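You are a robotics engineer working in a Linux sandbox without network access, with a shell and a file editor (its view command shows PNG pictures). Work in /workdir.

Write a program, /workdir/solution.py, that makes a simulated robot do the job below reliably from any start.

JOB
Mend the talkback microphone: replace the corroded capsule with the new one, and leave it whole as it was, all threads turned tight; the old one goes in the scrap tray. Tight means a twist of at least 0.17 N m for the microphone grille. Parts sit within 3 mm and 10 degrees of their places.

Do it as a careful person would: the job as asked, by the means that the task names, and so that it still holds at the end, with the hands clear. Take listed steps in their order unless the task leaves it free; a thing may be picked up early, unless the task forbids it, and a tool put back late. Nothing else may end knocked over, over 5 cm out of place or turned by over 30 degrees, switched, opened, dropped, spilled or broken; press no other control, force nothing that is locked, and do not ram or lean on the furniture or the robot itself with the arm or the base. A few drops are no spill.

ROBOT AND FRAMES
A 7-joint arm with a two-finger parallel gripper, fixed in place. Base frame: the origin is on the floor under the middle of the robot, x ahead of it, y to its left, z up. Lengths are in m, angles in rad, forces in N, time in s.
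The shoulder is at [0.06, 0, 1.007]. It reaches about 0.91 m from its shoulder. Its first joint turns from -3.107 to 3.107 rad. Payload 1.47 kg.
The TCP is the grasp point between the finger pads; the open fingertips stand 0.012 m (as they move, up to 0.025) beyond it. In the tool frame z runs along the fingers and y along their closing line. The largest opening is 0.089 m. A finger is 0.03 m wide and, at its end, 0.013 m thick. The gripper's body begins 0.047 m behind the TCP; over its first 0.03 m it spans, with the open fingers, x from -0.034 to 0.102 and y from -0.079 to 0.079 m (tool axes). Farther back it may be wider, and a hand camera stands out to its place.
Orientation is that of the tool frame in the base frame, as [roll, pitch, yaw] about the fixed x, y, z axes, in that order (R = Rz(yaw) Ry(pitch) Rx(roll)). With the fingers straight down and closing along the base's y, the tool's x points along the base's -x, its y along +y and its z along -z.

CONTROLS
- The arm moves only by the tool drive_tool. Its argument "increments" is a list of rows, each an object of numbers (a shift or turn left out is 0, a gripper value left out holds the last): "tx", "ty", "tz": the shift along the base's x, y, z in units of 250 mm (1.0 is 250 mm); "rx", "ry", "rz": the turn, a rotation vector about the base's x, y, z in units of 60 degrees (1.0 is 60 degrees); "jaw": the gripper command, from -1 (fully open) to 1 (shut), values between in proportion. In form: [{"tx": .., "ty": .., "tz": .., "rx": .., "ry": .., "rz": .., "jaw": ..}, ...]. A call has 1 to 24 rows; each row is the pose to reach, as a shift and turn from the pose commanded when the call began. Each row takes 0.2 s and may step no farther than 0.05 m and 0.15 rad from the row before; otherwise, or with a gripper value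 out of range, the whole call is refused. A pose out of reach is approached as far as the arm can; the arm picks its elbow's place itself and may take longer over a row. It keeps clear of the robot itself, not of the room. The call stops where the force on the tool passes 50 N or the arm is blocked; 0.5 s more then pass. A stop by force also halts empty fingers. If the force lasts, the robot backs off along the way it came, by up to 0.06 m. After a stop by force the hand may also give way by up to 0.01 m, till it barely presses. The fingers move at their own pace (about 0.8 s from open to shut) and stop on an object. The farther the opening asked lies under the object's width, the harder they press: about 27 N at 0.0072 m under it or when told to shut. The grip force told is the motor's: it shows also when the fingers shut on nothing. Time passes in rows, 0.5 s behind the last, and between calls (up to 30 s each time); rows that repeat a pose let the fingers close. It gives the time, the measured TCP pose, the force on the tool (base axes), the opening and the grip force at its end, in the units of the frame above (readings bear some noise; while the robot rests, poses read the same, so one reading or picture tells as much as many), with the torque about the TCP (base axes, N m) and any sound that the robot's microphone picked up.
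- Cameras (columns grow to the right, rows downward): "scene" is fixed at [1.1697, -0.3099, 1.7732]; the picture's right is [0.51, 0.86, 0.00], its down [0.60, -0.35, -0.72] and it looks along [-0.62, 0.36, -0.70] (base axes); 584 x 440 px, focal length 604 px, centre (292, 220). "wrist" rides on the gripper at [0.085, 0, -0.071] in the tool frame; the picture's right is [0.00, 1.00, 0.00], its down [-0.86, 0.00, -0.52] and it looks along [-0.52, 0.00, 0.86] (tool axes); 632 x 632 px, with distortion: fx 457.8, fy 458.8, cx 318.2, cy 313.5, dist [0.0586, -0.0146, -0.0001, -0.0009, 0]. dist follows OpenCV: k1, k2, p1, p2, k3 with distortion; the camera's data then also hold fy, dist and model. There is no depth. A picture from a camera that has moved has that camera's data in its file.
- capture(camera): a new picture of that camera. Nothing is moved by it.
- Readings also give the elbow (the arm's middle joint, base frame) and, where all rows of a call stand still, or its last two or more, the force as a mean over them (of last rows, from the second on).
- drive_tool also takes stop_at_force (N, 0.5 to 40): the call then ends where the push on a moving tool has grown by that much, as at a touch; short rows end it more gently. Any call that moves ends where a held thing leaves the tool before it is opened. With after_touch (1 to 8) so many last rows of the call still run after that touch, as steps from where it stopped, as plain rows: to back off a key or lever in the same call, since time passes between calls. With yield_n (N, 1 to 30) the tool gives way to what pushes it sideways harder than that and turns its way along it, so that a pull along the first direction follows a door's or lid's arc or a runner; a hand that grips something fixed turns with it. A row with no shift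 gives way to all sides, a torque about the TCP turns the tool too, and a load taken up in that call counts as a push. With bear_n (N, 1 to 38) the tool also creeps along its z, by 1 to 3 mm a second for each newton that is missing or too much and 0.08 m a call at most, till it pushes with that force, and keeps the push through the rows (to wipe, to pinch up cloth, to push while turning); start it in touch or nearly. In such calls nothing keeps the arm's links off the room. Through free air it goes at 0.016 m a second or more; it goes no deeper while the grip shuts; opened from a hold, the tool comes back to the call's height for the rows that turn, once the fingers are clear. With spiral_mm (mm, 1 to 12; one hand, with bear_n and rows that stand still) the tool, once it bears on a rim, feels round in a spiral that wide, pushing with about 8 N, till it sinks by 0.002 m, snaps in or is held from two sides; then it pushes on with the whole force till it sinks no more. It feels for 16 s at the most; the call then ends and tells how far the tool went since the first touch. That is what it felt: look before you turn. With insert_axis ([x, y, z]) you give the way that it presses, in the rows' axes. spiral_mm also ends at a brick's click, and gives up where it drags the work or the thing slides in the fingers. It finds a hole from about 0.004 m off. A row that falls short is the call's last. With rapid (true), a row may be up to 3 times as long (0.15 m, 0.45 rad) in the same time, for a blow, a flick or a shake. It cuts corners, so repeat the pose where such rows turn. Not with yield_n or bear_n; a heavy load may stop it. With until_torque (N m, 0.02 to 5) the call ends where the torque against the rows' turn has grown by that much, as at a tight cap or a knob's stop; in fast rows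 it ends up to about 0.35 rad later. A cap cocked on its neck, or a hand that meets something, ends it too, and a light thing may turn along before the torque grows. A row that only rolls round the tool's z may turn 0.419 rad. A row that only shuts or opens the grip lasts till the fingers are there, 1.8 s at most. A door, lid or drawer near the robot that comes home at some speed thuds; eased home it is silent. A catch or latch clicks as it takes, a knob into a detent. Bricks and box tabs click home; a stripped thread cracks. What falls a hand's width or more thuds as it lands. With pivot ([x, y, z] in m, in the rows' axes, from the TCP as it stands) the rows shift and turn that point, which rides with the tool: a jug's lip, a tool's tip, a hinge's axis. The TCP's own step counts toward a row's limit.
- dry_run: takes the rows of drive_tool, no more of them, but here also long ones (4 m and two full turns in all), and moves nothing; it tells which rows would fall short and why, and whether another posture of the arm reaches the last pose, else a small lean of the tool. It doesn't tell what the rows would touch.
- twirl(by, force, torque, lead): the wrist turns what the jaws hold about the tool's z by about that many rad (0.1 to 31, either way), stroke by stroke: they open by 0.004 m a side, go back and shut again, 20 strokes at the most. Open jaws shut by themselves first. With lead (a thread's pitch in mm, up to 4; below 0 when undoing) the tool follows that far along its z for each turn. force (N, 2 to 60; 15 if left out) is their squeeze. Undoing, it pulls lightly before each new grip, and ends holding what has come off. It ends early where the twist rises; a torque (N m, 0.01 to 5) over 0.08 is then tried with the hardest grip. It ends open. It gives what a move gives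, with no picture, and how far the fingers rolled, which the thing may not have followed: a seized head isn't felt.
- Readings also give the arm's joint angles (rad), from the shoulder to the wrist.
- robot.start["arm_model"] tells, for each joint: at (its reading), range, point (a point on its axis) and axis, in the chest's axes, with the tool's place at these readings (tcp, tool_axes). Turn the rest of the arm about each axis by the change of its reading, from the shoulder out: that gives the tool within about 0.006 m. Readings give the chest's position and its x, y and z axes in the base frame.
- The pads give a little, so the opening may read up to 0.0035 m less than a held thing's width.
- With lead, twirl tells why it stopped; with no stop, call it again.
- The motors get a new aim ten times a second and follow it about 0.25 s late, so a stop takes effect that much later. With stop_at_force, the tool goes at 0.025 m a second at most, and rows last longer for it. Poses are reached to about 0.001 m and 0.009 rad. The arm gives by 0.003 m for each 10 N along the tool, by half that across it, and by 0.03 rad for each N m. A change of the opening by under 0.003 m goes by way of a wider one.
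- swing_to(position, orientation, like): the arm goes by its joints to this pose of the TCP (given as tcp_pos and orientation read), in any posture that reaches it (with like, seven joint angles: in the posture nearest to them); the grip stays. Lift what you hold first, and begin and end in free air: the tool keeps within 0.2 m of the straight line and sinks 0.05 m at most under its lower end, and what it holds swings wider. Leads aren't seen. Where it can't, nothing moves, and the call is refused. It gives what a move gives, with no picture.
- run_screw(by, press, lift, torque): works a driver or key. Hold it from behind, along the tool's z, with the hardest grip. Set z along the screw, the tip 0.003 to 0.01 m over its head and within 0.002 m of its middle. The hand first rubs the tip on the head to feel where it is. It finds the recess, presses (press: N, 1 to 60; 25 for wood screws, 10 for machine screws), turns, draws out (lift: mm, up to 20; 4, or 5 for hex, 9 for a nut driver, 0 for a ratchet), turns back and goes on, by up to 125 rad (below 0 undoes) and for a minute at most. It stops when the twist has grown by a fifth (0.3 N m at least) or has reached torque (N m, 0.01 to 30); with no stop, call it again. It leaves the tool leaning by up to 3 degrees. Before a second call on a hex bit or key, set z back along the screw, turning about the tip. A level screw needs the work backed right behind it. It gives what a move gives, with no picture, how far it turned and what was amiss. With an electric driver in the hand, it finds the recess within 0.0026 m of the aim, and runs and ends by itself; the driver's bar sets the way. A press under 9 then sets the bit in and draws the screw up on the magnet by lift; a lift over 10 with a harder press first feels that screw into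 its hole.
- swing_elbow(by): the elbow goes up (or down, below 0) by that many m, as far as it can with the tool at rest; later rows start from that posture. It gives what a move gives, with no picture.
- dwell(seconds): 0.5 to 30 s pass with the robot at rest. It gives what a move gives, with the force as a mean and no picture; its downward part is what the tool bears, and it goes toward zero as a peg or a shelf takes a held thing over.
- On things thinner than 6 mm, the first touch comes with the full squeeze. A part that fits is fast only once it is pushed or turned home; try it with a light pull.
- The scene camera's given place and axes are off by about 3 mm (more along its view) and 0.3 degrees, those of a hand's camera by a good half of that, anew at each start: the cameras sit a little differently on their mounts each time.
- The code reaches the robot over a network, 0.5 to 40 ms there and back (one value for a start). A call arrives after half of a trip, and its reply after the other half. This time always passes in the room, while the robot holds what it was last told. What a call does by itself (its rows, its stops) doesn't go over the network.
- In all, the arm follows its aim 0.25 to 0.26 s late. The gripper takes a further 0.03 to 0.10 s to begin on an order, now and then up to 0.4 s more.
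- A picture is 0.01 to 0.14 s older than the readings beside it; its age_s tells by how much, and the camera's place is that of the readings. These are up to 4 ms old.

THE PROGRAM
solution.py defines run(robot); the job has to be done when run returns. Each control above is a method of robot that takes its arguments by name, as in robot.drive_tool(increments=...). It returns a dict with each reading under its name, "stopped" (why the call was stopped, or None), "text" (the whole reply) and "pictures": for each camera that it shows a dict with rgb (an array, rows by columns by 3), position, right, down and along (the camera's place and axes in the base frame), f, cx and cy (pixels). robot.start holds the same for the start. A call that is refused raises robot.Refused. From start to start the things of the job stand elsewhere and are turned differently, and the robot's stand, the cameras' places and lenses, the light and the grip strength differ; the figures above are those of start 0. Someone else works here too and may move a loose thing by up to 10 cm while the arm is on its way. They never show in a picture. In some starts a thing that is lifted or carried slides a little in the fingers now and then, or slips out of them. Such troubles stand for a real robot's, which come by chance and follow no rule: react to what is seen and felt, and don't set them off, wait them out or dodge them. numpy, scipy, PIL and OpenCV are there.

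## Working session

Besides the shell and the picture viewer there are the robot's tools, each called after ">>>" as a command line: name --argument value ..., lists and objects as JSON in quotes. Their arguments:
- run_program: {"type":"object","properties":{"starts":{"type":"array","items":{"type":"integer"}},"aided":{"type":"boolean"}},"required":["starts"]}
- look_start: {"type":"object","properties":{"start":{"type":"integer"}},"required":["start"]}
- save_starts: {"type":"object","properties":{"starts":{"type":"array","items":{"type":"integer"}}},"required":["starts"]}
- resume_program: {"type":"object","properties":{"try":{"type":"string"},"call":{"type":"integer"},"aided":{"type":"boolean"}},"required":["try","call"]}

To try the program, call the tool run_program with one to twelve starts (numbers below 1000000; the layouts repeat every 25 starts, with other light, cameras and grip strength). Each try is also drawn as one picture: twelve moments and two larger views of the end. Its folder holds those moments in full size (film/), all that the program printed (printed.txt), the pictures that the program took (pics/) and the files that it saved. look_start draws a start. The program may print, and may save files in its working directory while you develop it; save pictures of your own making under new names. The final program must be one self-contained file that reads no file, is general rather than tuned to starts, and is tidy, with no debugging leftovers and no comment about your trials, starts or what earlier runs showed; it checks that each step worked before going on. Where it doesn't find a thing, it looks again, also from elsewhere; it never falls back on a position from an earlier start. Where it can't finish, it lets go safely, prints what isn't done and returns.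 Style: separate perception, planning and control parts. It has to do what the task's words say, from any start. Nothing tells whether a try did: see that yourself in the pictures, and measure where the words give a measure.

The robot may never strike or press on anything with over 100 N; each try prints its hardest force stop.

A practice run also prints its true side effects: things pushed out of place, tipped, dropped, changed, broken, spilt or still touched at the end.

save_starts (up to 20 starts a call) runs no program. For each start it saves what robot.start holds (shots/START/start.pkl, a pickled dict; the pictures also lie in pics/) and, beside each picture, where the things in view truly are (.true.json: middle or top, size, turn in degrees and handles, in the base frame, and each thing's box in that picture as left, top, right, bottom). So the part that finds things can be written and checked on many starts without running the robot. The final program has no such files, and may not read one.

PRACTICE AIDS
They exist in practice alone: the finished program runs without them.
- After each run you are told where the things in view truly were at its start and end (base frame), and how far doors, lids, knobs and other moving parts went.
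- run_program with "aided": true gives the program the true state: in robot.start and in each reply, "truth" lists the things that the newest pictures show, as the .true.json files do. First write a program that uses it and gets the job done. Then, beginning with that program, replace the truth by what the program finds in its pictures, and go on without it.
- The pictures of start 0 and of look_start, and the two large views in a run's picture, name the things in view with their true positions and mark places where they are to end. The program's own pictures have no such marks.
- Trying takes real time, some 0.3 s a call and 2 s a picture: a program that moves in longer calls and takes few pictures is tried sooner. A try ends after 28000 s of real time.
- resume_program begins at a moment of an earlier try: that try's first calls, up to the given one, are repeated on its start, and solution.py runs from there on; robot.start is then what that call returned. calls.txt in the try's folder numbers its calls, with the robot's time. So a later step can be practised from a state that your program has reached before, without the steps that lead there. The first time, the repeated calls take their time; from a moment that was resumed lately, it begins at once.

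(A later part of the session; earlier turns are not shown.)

View /workdir/dev/s.png

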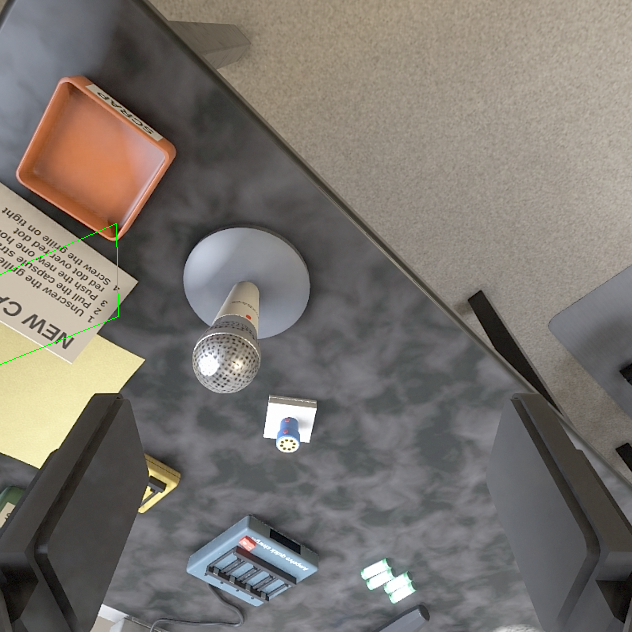

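```bash
cd /workdir && wc -l src/*.py && cat src/a_head.py src/b_view.py src/c_edges.py
```

```text
  159 src/a_head.py
  108 src/b_view.py
  108 src/c_edges.py
  123 src/d_marks.py
  192 src/e_solids.py
   97 src/f_survey.py
   34 src/g_calib.py
  334 src/i_plan.py
  480 src/j_control.py
  314 src/k_job.py
 1949 total
"""Replace the capsule of the talkback microphone.

The file has four parts: perception (pictures to poses), planning (poses to
hand placements and routes), control (moves, grips and their checks) and the
job, which strings them together.  Lengths are in metres, angles in radians.
"""
import itertools
from collections import Counter
from dataclasses import dataclass
from functools import cached_property, partial

import cv2
import numpy as np
from scipy import ndimage
from scipy.optimize import least_squares
from scipy.spatial.transform import Rotation

UP = np.array([0.0, 0.0, 1.0])

# The bench and the parts.  Heights on a part count from its own foot.
BENCH = 0.760
BASE_RADIUS = 0.062
BASE_TOP = BENCH + 0.011
SOCKET_TOP = BENCH + 0.105
NECK_RADIUS = 0.015
SOCKET_HOLES = np.array([[0.0045, 0, 0], [-0.002, 0.0045, 0], [-0.002, -0.0045, 0]])
SOCKET_HOLE_RADIUS = 0.0021
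SOCKET_DOT = np.array([0.01255, 0, 0])
DOT_RADIUS = 0.0017
CAPSULE_LENGTH = 0.041
CAPSULE_DOTS = [(0.0134, 0.0107), (0.0337, 0.0136)]
GRILLE_FOOT = BENCH + 0.094
GRILLE_TOP = GRILLE_FOOT + 0.0605
THREAD_START = GRILLE_FOOT + 0.003
THREAD_ANGLE = 6 * np.pi
PIN_LENGTH = 0.008
PIN_RING = 0.005
CAPSULE_FOOT = SOCKET_TOP - PIN_LENGTH
FACE_RADIUS = 0.0121
FACE_RING = 0.00724
FACE_HOLE_RADIUS = 0.002
BLOCK_FOOT = BENCH + 0.006
BLOCK_TOP = BENCH + 0.014
TRAY_SIZE = (0.090, 0.100)
TRAY_RIM = BENCH + 0.026
TRAY_FLOOR = BENCH + 0.004
CARD_CORNERS = np.array([[0, -0.075, 0.003], [0, 0.075, 0.003], [0.054, 0.075, 0.087], [0.054, -0.075, 0.087]])

# The robot.
SHOULDER = np.array([0.06, 0.0, 1.007])
ARM_LENGTH = 0.649
WRIST_LENGTH = 0.247
WRIST_OFFSET = 0.076
FULL_OPENING = 0.089


def unit(v):
    v = np.asarray(v, float)
    return v / np.linalg.norm(v, axis=-1, keepdims=True)


def wrap(angle):
    return (angle + np.pi) % (2 * np.pi) - np.pi


def level(angle):
    """Horizontal unit vector(s) at this bearing."""
    angle = np.asarray(angle, float)
    return np.stack([np.cos(angle), np.sin(angle), np.zeros_like(angle)], -1)


def bearing(v):
    return np.arctan2(v[1], v[0])


def at_height(point, z):
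    return np.array([point[0], point[1], z])


def flat_distance(a, b):
    return float(np.hypot(a[0] - b[0], a[1] - b[1]))


def angle_between(a, b):
    return float(np.arccos(np.clip(unit(a) @ unit(b), -1, 1)))


def turn(vector):
    return Rotation.from_rotvec(vector).as_matrix()


@dataclass
class Pose:
    """A frame: its origin, and its axes as the columns of a matrix."""
    origin: np.ndarray
    axes: np.ndarray

    @staticmethod
    def along(origin, axis=UP, mark=0.0):
        """A frame whose z is `axis`; standing upright, its x has the bearing `mark`."""
        swing = np.cross(UP, axis)
        swing = unit(swing) if np.linalg.norm(swing) > 1e-9 else level(0.0)
        return Pose(np.array(origin, float), turn(swing * angle_between(UP, axis)) @ turn(mark * UP))

    @property
    def axis(self):
        return self.axes[:, 2]

    @property
    def tilt(self):
        return angle_between(self.axis, UP)

    def __call__(self, local):
        return self.origin + np.asarray(local) @ self.axes.T

    def __mul__(self, other):
        return Pose(self(other.origin), self.axes @ other.axes)

    def inverse(self):
        return Pose(-self.origin @ self.axes, self.axes.T)

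    def shifted(self, shift):
        return Pose(self.origin + shift, self.axes)

    def turned(self, vector, pivot):
        matrix = turn(vector)
        return Pose(pivot + matrix @ (self.origin - pivot), matrix @ self.axes)


@dataclass
class Solid:
    """A turned part, as convex pieces that are lists of (height, radius)."""
    pieces: list
    waist: float
    width: float
    lying_tilt: float

    def rings(self, piece, count):
        spokes = level(np.arange(count) * 2 * np.pi / count)
        return np.concatenate([z * UP + radius * spokes for z, radius in piece])

    def skin(self, count=24):
        return np.concatenate([self.rings(piece, count) for piece in self.pieces + [[(0.0, PIN_RING)]]])

    def resting(self, pose, spot):
        """The part, turned as in `pose`, with its waist over the spot and its lowest point on it."""
        waist = pose(self.waist * UP)
        return pose.shifted(spot - at_height(waist, pose(self.skin())[:, 2].min()))


GRILLE = Solid([[(0.0003, 0.0191), (0.011, 0.0195)],
                [(0.011, 0.0197), (0.0155, 0.0225), (0.021, 0.0245), (0.0285, 0.0256), (0.0352, 0.0256)]
                + [(0.0354 + 0.0251 * np.sin(a), 0.0251 * np.cos(a)) for a in np.radians([15, 30, 45, 60, 75, 89])]],
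               waist=0.032, width=0.0512, lying_tilt=np.radians(90))
GRILLE_RIM = (0.0352, 0.025)
CAPSULE = Solid([[(0.008, 0.0105), (0.0245, 0.0105)],
                 [(0.0245, 0.0135), (0.0395, 0.0135), (0.041, 0.0125)]],
                waist=0.032, width=0.027, lying_tilt=np.radians(80))


# --------------------------------------------------------------------------
# Perception
# --------------------------------------------------------------------------

class View:
    """A picture with its camera.  `error` corrects the camera's stated place and axes."""

    def __init__(self, picture, error=np.zeros(6)):
        self.rgb = np.asarray(picture['rgb'], np.float32)
        self.stated_origin = np.array(picture['position'], float)
        self.stated_axes = Rotation.from_matrix(
            np.array([picture['right'], picture['down'], picture['along']], float)).as_matrix()
        self.focal = np.array([picture['f'], picture.get('fy', picture['f'])], float)
        self.centre = np.array([picture['cx'], picture['cy']], float)
        self.dist = np.array(picture.get('dist', np.zeros(5)), float)
        self.shade = np.log(self.rgb.mean(2) + 12)
        self.correct(error)

    def correct(self, error):
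        self.origin = self.stated_origin + error[:3] @ self.stated_axes
        self.axes = Rotation.from_rotvec(error[3:]).as_matrix().T @ self.stated_axes

    @cached_property
    def slope(self):
        return np.dstack(np.gradient(blur(self.shade, 1.2))[::-1])

    @cached_property
    def hues(self):
        """Log ratios of red to green and of green to blue."""
        red, green, blue = np.moveaxis(blur(self.rgb, 0.7) + 10, 2, 0)
        return np.log(red / green), np.log(green / blue)

    def pixels_for(self, length, point):
        """How large this length shows at that point."""
        return self.focal[0] * length / np.linalg.norm(point - self.origin)

    def project(self, points):
        """Pixels of points in the base frame; far outside for points behind the camera."""
        q = (np.asarray(points) - self.origin) @ self.axes.T
        depth = np.maximum(q[..., 2], 1e-3)
        x, y = np.clip(q[..., 0] / depth, -1.5, 1.5), np.clip(q[..., 1] / depth, -1.5, 1.5)
        k1, k2, p1, p2, k3 = self.dist
        r2 = x * x + y * y
        scale = 1 + r2 * (k1 + r2 * (k2 + r2 * k3))
        bent = np.stack([x * scale + 2 * p1 * x * y + p2 * (r2 + 2 * x * x),
                         y * scale + p1 * (r2 + 2 * y * y) + 2 * p2 * x * y], -1)
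        return bent * self.focal + self.centre

    def rays(self, pixels):
        bent = (np.asarray(pixels, float) - self.centre) / self.focal
        flat = cv2.undistortPoints(bent.reshape(-1, 1, 2), np.eye(3), self.dist).reshape(bent.shape)
        return unit(np.concatenate([flat, np.ones_like(flat[..., :1])], -1) @ self.axes)

    def on_level(self, pixels, z):
        """Where the rays through these pixels meet the horizontal plane at z."""
        rays = self.rays(pixels)
        return self.origin + rays * ((z - self.origin[2]) / np.minimum(rays[..., 2:], -1e-3))

    def holds(self, pixels, margin=2):
        size = np.array(self.shade.shape[::-1])
        return ((pixels >= margin) & (pixels < size - 1 - margin)).all(-1)

    def sample(self, image, pixels):
        """Values of a picture-sized array at these pixels."""
        pixels = np.asarray(pixels, np.float32)
        flat = pixels.reshape(-1, 2)
        rows = -(-len(flat) // 1024)
        table = np.zeros((rows * 1024, 2), np.float32)
        table[:len(flat)] = flat
        values = cv2.remap(image, table.reshape(rows, 1024, 2), None, cv2.INTER_LINEAR,
                           borderMode=cv2.BORDER_REPLICATE)
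        return values.reshape(rows * 1024, -1)[:len(flat)].reshape(pixels.shape[:-1] + image.shape[2:])


class Plan:
    """A square of a horizontal plane, ruled into cells, as one view shows it."""

    def __init__(self, view, centre, half, cell):
        self.view, self.cell = view, cell
        steps = np.arange(-round(half / cell), round(half / cell) + 1) * cell
        self.corner = np.asarray(centre, float) + [steps[0], steps[0], 0]
        xs, ys = np.meshgrid(steps, steps)
        self.points = np.asarray(centre, float) + np.stack([xs, ys, np.zeros_like(xs)], -1)
        self.pixels = view.project(self.points)
        self.seen = view.holds(self.pixels)

    def of(self, image):
        return self.view.sample(image, self.pixels)

    def point(self, column, row):
        return self.corner + [column * self.cell, row * self.cell, 0]


def blur(image, sigma):
    return cv2.GaussianBlur(np.asarray(image, np.float32), (0, 0), sigma)


def ramp(value, low, high):
    return np.clip((value - low) / (high - low), 0, 1).astype(np.float32)


def peaks(score, spacing, count):
    """(column, row, value) of the best local maxima."""
    rows, columns = np.nonzero(score == ndimage.maximum_filter(score, spacing))
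    order = np.argsort(-score[rows, columns])[:count]
    return [(columns[i], rows[i], float(score[rows[i], columns[i]])) for i in order]


RIDGE = 2


@dataclass
class Edges:
    """Points on a part's edges, with the outward direction of each in the picture.

    `sign` is 1 where the outside is the brighter side, -1 where it is the
    darker, 0 where it may be either, and RIDGE for a thin bright line.
    """
    points: np.ndarray
    normals: np.ndarray
    sign: np.ndarray

    @staticmethod
    def join(parts):
        return Edges(*(np.concatenate([getattr(p, name) for p in parts])
                       for name in ('points', 'normals', 'sign')))

    def only(self, keep):
        return Edges(self.points[keep], self.normals[keep], self.sign[keep])


def circle_edges(view, pose, centre, radius, sign, count):
    """Edges of a circle that lies square to the part's axis."""
    angles = np.arange(count) * 2 * np.pi / count
    points = centre + radius * level(angles)
    pixels = view.project(pose(points))
    tangents = np.roll(pixels, -1, 0) - np.roll(pixels, 1, 0)
    normals = unit(tangents[:, ::-1] * [1, -1] + 1e-9)
    normals *= np.sign(((pixels - pixels.mean(0)) * normals).sum(1, keepdims=True))
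    return Edges(points, normals, np.full(count, sign))


def edge_response(view, pixels, edges, offsets, width):
    """How strong an edge lies at each offset along each normal."""
    tangents = edges.normals[:, ::-1] * [1, -1]
    across = np.concatenate([offsets + k for k in (-3, -1, 0, 1, 3)])
    spots = (pixels[:, None, None] + across[:, None, None] * edges.normals[:, None, None]
             + np.arange(-width, width + 1)[:, None] * tangents[:, None, None])
    far_in, inner, middle, outer, far_out = np.split(view.sample(view.rgb, spots).mean(2), 5, 1)
    light = middle.mean((1, 2), keepdims=True) + 25
    step, ridge = (outer - inner) / light, np.minimum(middle - far_in, middle - far_out) / light
    sign = edges.sign[:, None]
    return np.select([sign == 0, sign == RIDGE], [np.sqrt((step ** 2).mean(2)), np.maximum(ridge.mean(2), 0)],
                     np.maximum(step.mean(2) * sign, 0))


def match_edges(view, pose, edges, reach, width):
    """The picture's edges next to the model's: (edges, pixels, weights)."""
    pixels = view.project(pose(edges.points))
    inside = view.holds(pixels, reach + 2)
    edges, pixels = edges.only(inside), pixels[inside]
    if not len(pixels):
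        return edges, pixels, np.zeros(0)
    offsets = np.arange(-reach - 0.5, reach + 0.75, 0.5)
    response = edge_response(view, pixels, edges, offsets, width)
    middle = response[:, 1:-1]
    is_peak = (middle >= response[:, :-2]) & (middle > response[:, 2:])
    liking = middle * is_peak * np.exp(-0.5 * (offsets[1:-1] / reach) ** 2)
    rows, best = np.arange(len(pixels)), liking.argmax(1) + 1
    before, top, after = (response[rows, best + k] for k in (-1, 0, 1))
    fine = np.clip((after - before) / np.maximum(2 * (2 * top - before - after), 1e-6), -1, 1)
    found = pixels + (offsets[best] + 0.5 * fine)[:, None] * edges.normals
    return edges, found, (liking.max(1) > 0) * top ** 2 / (top ** 2 + 0.05 ** 2)


def fit_edges(pose, views, model, freedom, reaches, width=1, frame=np.eye(3), pivot=np.zeros(3), swell=1.0):
    """Move a part till its edges lie on the pictures' edges.

    `freedom` tells how far it may be expected to shift along and turn about
    the axes of `frame` (0: not at all), `swell` by how many pixels blur may
    push all edges in or out.  Returns the pose and the share of the model's
    edges that the pictures bear out.
    """
    start, freedom = pose, np.asarray(freedom, float)
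    free = freedom > 0

    def moved(amounts):
        step = np.zeros(6)
        step[free] = amounts[1:] * freedom[free]
        return start.turned(frame @ step[3:], start(pivot)).shifted(frame @ step[:3])

    def misses(amounts, matches):
        trial = moved(amounts)
        return np.concatenate([((view.project(trial(edges.points)) - found) * edges.normals).sum(1)
                               for view, (edges, found, _) in zip(views, matches)]) + swell * amounts[0]

    amounts, support = np.zeros(free.sum() + 1), 0.0
    for reach in reaches:
        matches = [match_edges(view, pose, model(view, pose), reach, width) for view in views]
        weights = np.concatenate([match[2] for match in matches])
        if len(weights) < 10:
            return pose, 0.0
        miss = misses(amounts, matches)
        slope = np.stack([(misses(amounts + 1e-3 * e, matches) - miss) / 1e-3
                          for e in np.eye(len(amounts))], 1)
        step = np.zeros_like(amounts)
        for tolerance in np.geomspace(reach, max(0.7, reach / 4), 6):
            trust = weights / (1 + ((miss + slope @ step) / tolerance) ** 2) ** 2
            step = -np.linalg.solve(slope.T @ (slope * trust[:, None]) + np.eye(len(step)),
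                                    slope.T @ (miss * trust) + amounts)
        amounts = amounts + step
        pose = moved(amounts)
        support = float(np.mean(weights * (np.abs(miss + slope @ step) < 1.0)))
    return pose, support
```

```bash
cd /workdir && cat src/d_marks.py src/e_solids.py
```

```text
def redness(view):
    red, green, blue = np.moveaxis(view.rgb + 10, 2, 0)
    return np.clip(np.log(red / np.maximum(green, blue)) - 0.3, 0, 0.7) / 0.7


def base_edges(view, pose):
    """The rim of the microphone's base, less what its own wall and body blur or hide."""
    edges = circle_edges(view, pose, (BASE_TOP - BENCH) * UP, BASE_RADIUS, 0, 180)
    sight = view.origin - pose(edges.points)
    facing = (unit(edges.points * [1, 1, 0]) @ pose.axes.T * sight).sum(1) / sight[:, 2]
    toward = unit((view.origin - pose.origin) * [1, 1, 0])
    behind = edges.points @ pose.axes.T @ toward < -0.85 * BASE_RADIUS
    return edges.only(~behind & ((facing < 0.02) | (facing > 0.3)))


def measure_base(view, guess):
    """The middle of the top of the microphone's base, its distance judged by its size; or None."""
    pose, support = fit_edges(Pose.along(at_height(guess, BENCH)), [view], base_edges,
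                              [0.01, 0.01, 0.005, 0, 0, 0], (12, 8, 5, 3, 2, 2), width=3, swell=0)
    return pose((BASE_TOP - BENCH) * UP) if support > 0.4 else None


def socket_edges(view, pose):
    holes = [circle_edges(view, pose, hole, SOCKET_HOLE_RADIUS, 1, 20) for hole in SOCKET_HOLES]
    return Edges.join(holes + [circle_edges(view, pose, SOCKET_DOT, DOT_RADIUS, 0, 20),
                               circle_edges(view, pose, 0 * UP, NECK_RADIUS, 0, 48)])


def measure_socket(view, guess):
    """The socket's face, its x toward the red dot, or None where it doesn't show."""
    centre = at_height(guess, SOCKET_TOP)
    size = view.pixels_for(SOCKET_HOLE_RADIUS, centre)
    dark = blur(view.shade, 2 * size) - blur(view.shade, size / 2)
    steps = np.arange(-0.008, 0.0081, 0.0005)
    xs, ys, marks = np.meshgrid(steps, steps, np.radians(np.arange(0, 360, 3)))
    centres = centre + np.stack([xs, ys, np.zeros_like(xs)], -1)

    def value(image, spot):
        return view.sample(image, view.project(centres + spot[0] * level(marks) + spot[1] * level(marks + np.pi / 2)))

    holes = np.min([value(dark, hole) for hole in SOCKET_HOLES], 0)
    dot = value(blur(redness(view), size / 2), SOCKET_DOT)
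    score = np.maximum(holes, 0) * dot
    best = np.unravel_index(score.argmax(), score.shape)
    if score[best] < 0.02:
        return None
    pose, support = fit_edges(Pose.along(centres[best], UP, marks[best]), [view], socket_edges,
                              [0.002, 0.002, 0.002, 0, 0, 0.2], (3, 2, 2))
    return pose if support > 0.5 else None


def face_edges(view, pose):
    top = CAPSULE_LENGTH * UP
    holes = [circle_edges(view, pose, top + FACE_RING * level(k * np.pi / 4), FACE_HOLE_RADIUS, 1, 16)
             for k in range(8)]
    return Edges.join(holes)


def find_face_holes(view):
    """Pixels of the eight holes in the new capsule's yellow face, in turn, or None."""
    yellow = blur(view.rgb[..., :2].mean(2) - view.rgb[..., 2], 0.7)
    octagon = level(np.arange(8) * np.pi / 4)[:, :2]
    best, least = None, 0.06
    for threshold in np.geomspace(8, 130, 16):
        contours, tree = cv2.findContours((yellow > threshold).astype(np.uint8),
                                          cv2.RETR_CCOMP, cv2.CHAIN_APPROX_NONE)
        if tree is None:
            continue
        parents = tree[0, :, 3]
        for parent in np.nonzero(np.bincount(parents[parents >= 0]) >= 8)[0]:
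            holes = [cv2.moments(contours[i]) for i in np.nonzero(parents == parent)[0][:30]]
            holes = sorted(holes, key=lambda m: -m['m00'])[:8]
            if holes[-1]['m00'] < max(4, 0.25 * holes[0]['m00']):
                continue
            pixels = np.array([[m['m10'] / m['m00'], m['m01'] / m['m00']] for m in holes])
            spokes = pixels - pixels.mean(0)
            order = np.argsort(-np.arctan2(spokes[:, 1], spokes[:, 0]))
            mapping = np.linalg.lstsq(octagon, spokes[order], rcond=None)[0]
            misfit = np.sqrt(((octagon @ mapping - spokes[order]) ** 2).sum() / (spokes ** 2).sum())
            if misfit < least:
                best, least = pixels[order], misfit
    return best


def dots_showing(view, pose):
    """How red the picture is where the capsule's dots would be; 0 for dots that face away."""
    points = np.array([[radius, 0, z] for z, radius in CAPSULE_DOTS])
    facing = unit(view.origin - pose(points)) @ pose.axes[:, 0] > 0.1
    size = view.pixels_for(DOT_RADIUS, pose.origin)
    red = ndimage.maximum_filter(blur(redness(view), 1.0), int(2 * size) + 1)
    return float((view.sample(red, view.project(pose(points))) * facing).sum())


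def measure_capsule(view, like, upright=False):
    """The new capsule from its face: (pose, whether a red dot fixed its turn), or None.

    `like` is roughly its pose; `upright` says that it is known to stand.
    """
    pixels = find_face_holes(view)
    if pixels is None:
        return None
    rays = view.rays(pixels) @ view.axes.T
    ring = FACE_RING * level(np.arange(8) * np.pi / 4)
    _, turns, shifts, _ = cv2.solvePnPGeneric(ring, rays[:, :2] / rays[:, 2:], np.eye(3), None,
                                              flags=cv2.SOLVEPNP_IPPE)
    camera = Pose(view.origin, view.axes.T)
    face = max((camera * Pose(shift.ravel(), turn(vector.ravel())) for vector, shift in zip(turns, shifts)),
               key=lambda pose: pose.axis @ like.axis)
    if upright:
        face = Pose.along(face.origin, UP, bearing(face.axes[:, 0]))
    lean = 0 if upright else 0.2
    pose, support = fit_edges(face.shifted(-CAPSULE_LENGTH * face.axis), [view], face_edges,
                              [0.01, 0.01, 0.01, lean, lean, 0.2], (3, 2, 2),
                              frame=face.axes, pivot=CAPSULE_LENGTH * UP)
    if support < 0.6:
        return None
    options = [pose.turned(pose.axis * k * np.pi / 4, pose.origin) for k in range(8)]
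    scores = np.array([dots_showing(view, option) for option in options])
    if scores.max() > 0.3 and scores.max() > 2 * np.sort(scores)[-2]:
        return options[scores.argmax()], True
    return max(options, key=lambda option: option.axes[:, 0] @ like.axes[:, 0]), False


SURE = 1.1


def outline_edges(view, pose, solid, spacing=3.0):
    """The edges of a turned part's outline, evenly spread."""
    hulls = []
    for piece in solid.pieces:
        points = solid.rings(piece, 64)
        pixels = view.project(pose(points)).astype(np.float32)
        ring = cv2.convexHull(pixels, returnPoints=False).ravel()
        hulls.append((points[np.append(ring, ring[0])], pixels[np.append(ring, ring[0])]))
    parts = []
    for points, pixels in hulls:
        sides = np.diff(pixels, axis=0)
        way = np.append(0, np.cumsum(np.linalg.norm(sides, axis=1)))
        stops = np.linspace(0, way[-1], max(12, int(way[-1] / spacing)), endpoint=False)
        side = np.searchsorted(way, stops, 'right') - 1
        points = np.stack([np.interp(stops, way, points[:, k]) for k in range(3)], 1)
        normals = unit(sides[side][:, ::-1] * [1, -1] + 1e-9)
        beyond = view.project(pose(points)) + 0.7 * normals
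        bare = [all(cv2.pointPolygonTest(other, (float(x), float(y)), False) < 0
                    for _, other in hulls if other is not pixels) for x, y in beyond]
        parts.append(Edges(points, normals, np.zeros(len(points), int)).only(np.array(bare)))
    return Edges.join(parts)


def grille_edges(view, pose):
    """The grille's outline and the near side of the bright rim of its band."""
    rim = circle_edges(view, pose, GRILLE_RIM[0] * UP, GRILLE_RIM[1], RIDGE, 160)
    spokes = unit(rim.points * [1, 1, 0]) @ pose.axes.T
    facing = (spokes * unit(view.origin - pose(rim.points))).sum(1) > 0.1
    return Edges.join([outline_edges(view, pose, GRILLE), rim.only(facing)])


def old_capsule_edges(view, pose):
    return outline_edges(view, pose, CAPSULE, 2.0)


def new_capsule_edges(view, pose):
    """The new capsule's outline and, where it shows, the border of its yellow face."""
    face = circle_edges(view, pose, CAPSULE_LENGTH * UP, FACE_RADIUS, 0, 48)
    showing = unit(view.origin - pose(face.points)) @ pose.axis > 0.15
    return Edges.join([outline_edges(view, pose, CAPSULE, 2.0), face.only(showing)])


def mesh_map(view, near):
    """Where the picture shows grey metal with many small holes."""
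    warm, yellow = view.hues
    pitch = view.pixels_for(0.0033, near)
    size = 2 * int(max(pitch / 2, 2)) + 1
    holes = cv2.morphologyEx(blur(view.shade, 0.6), cv2.MORPH_BLACKHAT, np.ones((size, size)))
    lines = np.maximum(*(cv2.morphologyEx(holes, cv2.MORPH_OPEN, np.ones(shape))
                         for shape in ((1, 2 * size), (2 * size, 1))))
    density = blur(ramp(holes - lines, 0.06, 0.3), pitch)
    return ramp(density, 0.02, 0.14) * ramp(warm, 0.55, 0.35) * ramp(yellow, 0.65, 0.45)


def blue_map(view, near):
    """Where the picture shows the new capsule's blue, or yellow next to it."""
    warm, yellow = view.hues
    cast = np.clip(np.median(warm + yellow), -0.2, 0.3)
    blue = ramp(cast - warm - yellow, 0.35, 0.65)
    beside = ndimage.maximum_filter(blur(blue, 1.0), int(view.pixels_for(0.03, near)))
    return np.maximum(blue, ramp(yellow, 0.35, 0.55) * ramp(warm, 0.5, 0.35) * beside)


def brown_map(view, near):
    """Where the picture shows the corroded capsule's brown, or verdigris next to it."""
    warm, yellow = view.hues
    brown = ramp(yellow, 0.25, 0.45) * ramp(warm, 0.12, 0.22) * ramp(warm, 0.7, 0.55)
    beside = ndimage.maximum_filter(blur(brown, 1.0), int(view.pixels_for(0.015, near)))
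    return np.maximum(brown, ramp(warm, 0.05, -0.1) * ramp(yellow, -0.05, 0.05) * beside)


@dataclass(eq=False)
class Part:
    """A loose part: its shape, how it shows, the height of its foot when fitted, and its pose if that is known."""
    name: str
    solid: Solid
    edges: object
    material: object
    home: float
    pose: Pose = None
    last_seen: np.ndarray = None

    @property
    def waist(self):
        return self.pose(self.solid.waist * UP)


def outline_scores(view, material, pose, edges, shifts):
    """For each shift of a part, how well its outline lies on edges and frames its material."""
    edges = edges.only(edges.sign != RIDGE)
    edges = edges.only(slice(None, None, max(1, len(edges.sign) // 60)))
    pixels = view.project(pose(edges.points) + shifts[:, None])
    slope = view.sample(view.slope, pixels)
    across, power = (slope * edges.normals).sum(2) ** 2, (slope ** 2).sum(2)
    score = (2 * across - power) / (power + 0.02 ** 2)
    if material is not None:
        middle = pixels.mean(1, keepdims=True)
        for scale, weight in ((0.4, 0.5), (0.8, 0.5), (1.3, -0.8)):
            score += weight * view.sample(material, middle + scale * (pixels - middle))
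    return (score * view.holds(pixels)).mean(1)


def grid(half, step, first=level(0.0), second=level(np.pi / 2)):
    """Shifts in the plane of two directions."""
    steps = np.arange(-round(half / step), round(half / step) + 1) * step
    return (steps[:, None, None] * first + steps[None, :, None] * second).reshape(-1, 3)


def best_fit(views, part, poses, shifts, freedom, frame=np.eye(3), material=True, finalists=4):
    """The best pose of a part among these poses and shifts, refined, with its score."""
    pivot = part.solid.waist * UP
    maps = [part.material(view, poses[0].origin) if material else None for view in views]

    def scores(pose, offsets):
        return np.mean([outline_scores(view, found, pose, part.edges(view, pose), offsets)
                        for view, found in zip(views, maps)], 0)

    options = []
    for pose in poses:
        score = scores(pose, shifts)
        options.append((score.max(), pose.shifted(shifts[score.argmax()])))
    size = views[0].pixels_for(part.solid.width, poses[0].origin)
    reaches = [reach for reach in (8, 5) if reach < size / 15] + [3, 3, 2, 2]
    fits = [fit_edges(pose, views, part.edges, freedom, reaches, int(np.clip(size / 30, 1, 5)), frame, pivot, 0.3)
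            for _, pose in sorted(options, key=lambda option: -option[0])[:finalists]]
    return max(((pose, float(scores(pose, np.zeros((1, 3)))[0]) / 2 + support) for pose, support in fits),
               key=lambda fit: fit[1])


def attitudes(solid, spot):
    """The ways in which a part can rest on this spot."""
    tilted = [np.cos(solid.lying_tilt) * UP + np.sin(solid.lying_tilt) * level(k * np.pi / 8) for k in range(16)]
    return [solid.resting(Pose.along(spot, axis), spot) for axis in [UP, -UP] + tilted]


def find_part(view, part, near, half):
    """Poses in which the part may rest on the bench round `near`, the best first, with scores."""
    width = part.solid.width
    plan = Plan(view, at_height(near, BENCH + 0.025), half, 0.003)
    material = plan.of(part.material(view, at_height(near, BENCH))) * plan.seen
    patch = blur(material, width / 4 / plan.cell) - 0.8 * blur(material, width / plan.cell)
    found = []
    for column, row, value in peaks(patch, int(width / plan.cell) + 1, 5):
        if value > 0.12:
            poses = attitudes(part.solid, at_height(plan.point(column, row), BENCH))
            found.append(best_fit([view], part, poses, grid(0.02, 0.002),
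                                  [0.003, 0.003, 0.002, 0.05, 0.05, 0.2]))
    return sorted(found, key=lambda fit: -fit[1])


def fit_resting(views, part, near):
    """The part from close pictures, lying or standing on the bench or on something low: (pose, score)."""
    shifts = np.concatenate([grid(0.02, 0.002) + z * UP for z in (0, 0.006, 0.012)])
    return best_fit(views, part, attitudes(part.solid, at_height(near, BENCH)), shifts,
                    [0.003, 0.003, 0.003, 0.08, 0.08, 0.2], finalists=8)


def fit_mounted(view, part, foot):
    """The part on top of the microphone, home or not: (pose, score)."""
    poses = [Pose.along(at_height(foot, part.home + rise)) for rise in np.arange(0, 0.0121, 0.002)]
    return best_fit([view], part, poses, np.zeros((1, 3)), [0.0004, 0.0004, 0.002, 0.005, 0.005, 0], finalists=3)


def fit_again(view, part):
    """The part close to its last pose; None where it has gone, or lies another way."""
    shifts = grid(0.012, 0.0015)
    pose, score = best_fit([view], part, [part.pose], shifts, [0.003, 0.003, 0.0005, 0.005, 0.005, 0.1])
    spot = at_height(part.waist, part.pose(part.solid.skin())[:, 2].min())
    others = [other for other in attitudes(part.solid, spot) if angle_between(other.axis, pose.axis) > 0.8]
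    rival = best_fit([view], part, others, shifts, [0.003, 0.003, 0.0005, 0.005, 0.005, 0.1])[1]
    return pose if score > max(SURE, rival - 0.1) else None


def measure_held(view, part, tool, held):
    """How a part that last sat as `held` in the tool's frame sits now; None where that doesn't show."""
    pose = tool * held
    waist = pose(part.solid.waist * UP)
    freedom = [0.002, 0.0005, 0.002, 0.01, 0.03, 0.01]
    best, score = best_fit([view], part, [pose], np.zeros((1, 3)), freedom, tool.axes, material=False)
    for angle in (0, -0.1, 0.1, -0.25, 0.25):
        slid, rival = best_fit([view], part, [pose.turned(angle * tool.axes[:, 1], waist)],
                               grid(0.014, 0.0007, tool.axes[:, 0], tool.axes[:, 2]), freedom, tool.axes,
                               material=False)
        rival -= 0.05 + 0.5 * angle_between(slid.axis, pose.axis)
        if rival > score:
            best, score = slid, rival
    return tool.inverse() * best if score > 0.7 else None
```

```bash
cd /workdir && cat src/f_survey.py src/g_calib.py
```

```text
def find_trays(view, near, half):
    """Orange patches of the tray's size, the best first, each with its misfit in size."""
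    warm, yellow = view.hues
    plan = Plan(view, at_height(near, TRAY_RIM), half, 0.002)
    found = []
    for threshold in (0.25, 0.35, 0.5, 0.65):
        orange = (plan.of(((warm > threshold) & (yellow > 0.15)).astype(np.float32)) > 0.5) & plan.seen
        orange = cv2.morphologyEx(orange.astype(np.uint8), cv2.MORPH_OPEN, np.ones((2, 2)))
        for contour in cv2.findContours(orange, cv2.RETR_EXTERNAL, cv2.CHAIN_APPROX_SIMPLE)[0]:
            middle, sides, angle = cv2.minAreaRect(contour)
            size = np.sort(sides) * plan.cell
            if size[0] < 0.07 or size[1] > 0.14 or cv2.contourArea(contour) < 0.6 * sides[0] * sides[1]:
                continue
            mark = np.radians(angle + (0 if sides[0] < sides[1] else 90))
            found.append((Pose.along(at_height(plan.point(*middle), BENCH), UP, mark),
                          float(np.abs(size - TRAY_SIZE).sum())))
    return sorted(found, key=lambda item: item[1])


def find_bases(view, near, half):
    """Places where a bright disc of the base's size shows, the best first, with scores."""
    plan = Plan(view, at_height(near, BASE_TOP), half, 0.0025)
    down, right = np.gradient(blur(plan.of(view.shade), 1.0))
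    slope = -(right + 1j * down)
    strength = plan.seen * np.abs(slope) / (np.abs(slope) + 0.02)
    span = np.arange(-int(BASE_RADIUS / plan.cell) - 4, int(BASE_RADIUS / plan.cell) + 5)
    spokes = span[None] + 1j * span[:, None]
    ring = np.exp(-0.5 * ((np.abs(spokes) - BASE_RADIUS / plan.cell) / 0.8) ** 2)
    score = 0
    for order, part in itertools.product((1, 2, 3, 4), (np.cos, np.sin)):
        score = score + cv2.filter2D((strength * part(order * np.angle(slope))).astype(np.float32), -1,
                                     ring * part(order * np.angle(spokes)) / ring.sum() / 4,
                                     borderType=cv2.BORDER_CONSTANT)
    return [(at_height(plan.point(column, row), BENCH), value) for column, row, value in peaks(score, 21, 4)]


def card_edges(view, pose):
    corners = view.project(pose(CARD_CORNERS))
    along = np.linspace(0.05, 0.95, 30)[:, None]
    sides = []
    for k in range(4):
        normal = unit(corners[k] - corners[k - 1])[::-1] * [1, -1]
        normal *= np.sign(normal @ (corners[k] - corners.mean(0)))
        sides.append(Edges(CARD_CORNERS[k - 1] + along * (CARD_CORNERS[k] - CARD_CORNERS[k - 1]),
                           np.tile(normal, (len(along), 1)), np.zeros(len(along), int)))
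    return Edges.join(sides)


def find_card(view, near):
    """The instruction card: the middle of its lower edge, x the way it leans; or None."""
    warm, yellow = view.hues
    light = cv2.morphologyEx(view.shade, cv2.MORPH_CLOSE, np.ones((5, 5)))
    bench = np.median(Plan(view, at_height(near, BENCH), 0.12, 0.005).of(view.shade))
    pale = ramp(light - bench, 0.3, 0.7) * ramp(yellow, 0.6, 0.45) * ramp(warm, 0.5, 0.35)
    middle = CARD_CORNERS.mean(0)
    rim = np.concatenate([np.linspace(CARD_CORNERS[k - 1], CARD_CORNERS[k], 4, endpoint=False) for k in range(4)])
    probes = middle + np.concatenate([(rim - middle) * scale for scale in (0.4, 0.85, 1.25)])
    weights = np.repeat([0.5, 0.5, -0.8], len(rim)) / len(rim)
    places = Plan(view, at_height(near, BENCH), 0.3, 0.01).points.reshape(-1, 3)
    options = []
    for mark in bearing(near - view.origin) + np.radians(np.arange(-70, 71, 10)):
        pixels = view.project(places[:, None] + probes @ turn(mark * UP).T)
        score = (view.sample(pale, pixels) * view.holds(pixels)) @ weights
        options.append((score.max(), Pose.along(places[score.argmax()], UP, mark)))
    fits = [fit_edges(pose, [view], card_edges, [0.01, 0.01, 0, 0, 0, 0.1], (14, 10, 6, 3), width=4, swell=2)
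            for score, pose in sorted(options, key=lambda option: -option[0])[:3] if score > 0.4]
    pose, support = max(fits, key=lambda fit: fit[1], default=(None, 0))
    return pose if support > 0.25 else None


class BenchMap:
    """Where the bench lies bare round the microphone, and where it ends."""

    def __init__(self, view, centre, hidden):
        self.plan = plan = Plan(view, at_height(centre, BENCH), 0.5, 0.003)
        warm, yellow = (plan.of(blur(hue, 1.5)) for hue in view.hues)
        shade = plan.of(blur(view.shade, 1.2))
        seen = plan.seen & (plan.of(hidden.astype(np.float32)) == 0)
        reach = np.linalg.norm(plan.points - at_height(centre, BENCH), axis=2)
        around = seen & (reach > BASE_RADIUS + 0.01) & (reach < BASE_RADIUS + 0.05)
        plain = (seen & (np.hypot(*np.gradient(blur(shade, 0.8))) < 0.085)
                 & (shade < np.median(shade[around]) + 0.75)
                 & (warm < np.median(warm[around]) + 0.2) & (yellow < np.median(yellow[around]) + 0.25))
        patches = ndimage.label(ndimage.binary_opening(plain, iterations=2))[0]
        shares = np.bincount(patches[around]) / around.sum()
        self.bare = np.isin(patches, np.nonzero(shares[1:] > 0.04)[0] + 1)
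        specks = ndimage.binary_fill_holes(self.bare) & ~self.bare
        self.bare |= specks & ~ndimage.binary_propagation(ndimage.binary_erosion(specks, iterations=2), mask=specks)
        top = np.zeros(plain.shape, np.uint8)
        cells = np.argwhere(self.bare | (reach < BASE_RADIUS))[:, ::-1].astype(np.int32)
        self.border = cv2.convexHull(cells)[:, 0]
        cv2.fillConvexPoly(top, self.border, 1)
        self.top = top > 0
        self.room = ndimage.distance_transform_edt(self.bare) * plan.cell
        self.inland = ndimage.distance_transform_edt(self.top) * plan.cell


class Calibration:
    """Learns how the wrist camera really sits from landmarks of known height, seen from several sides."""
    SPREAD = np.array([0.002, 0.002, 0.003, 0.003, 0.003, 0.002])

    def __init__(self):
        self.error = np.zeros(6)
        self.sightings = []

    def learn(self, sightings, height, depth_doubt):
        """Take in sightings (view, measured point) of one landmark; returns its place."""
        number = 1 + max((sighting[0] for sighting in self.sightings), default=-1)
        for view, point in sightings:
            self.sightings.append((number, height, depth_doubt, view.stated_origin, view.stated_axes,
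                                   view.axes @ (point - view.origin)))
        start = np.append(self.error / self.SPREAD, np.zeros(2 * number + 2))
        fit = least_squares(self._misses, start, loss='soft_l1').x
        self.error = fit[:6] * self.SPREAD
        return at_height(self._landmark(number, fit), height)

    def _landmark(self, number, unknowns):
        origin, axes, local = next(sighting for sighting in self.sightings if sighting[0] == number)[3:]
        return (origin + local @ axes)[:2] + 0.001 * unknowns[6 + 2 * number:8 + 2 * number]

    def _misses(self, unknowns):
        error = unknowns[:6] * self.SPREAD
        misses = [unknowns[:6]]
        for number, height, depth_doubt, origin, axes, local in self.sightings:
            miss = origin + (error[:3] + turn(error[3:]) @ local) @ axes - at_height(self._landmark(number, unknowns), height)
            ray = unit(local @ axes)
            depth = miss @ ray
            misses += [(miss - depth * ray) / 0.0002, [depth / depth_doubt]]
        return np.concatenate(misses)
```

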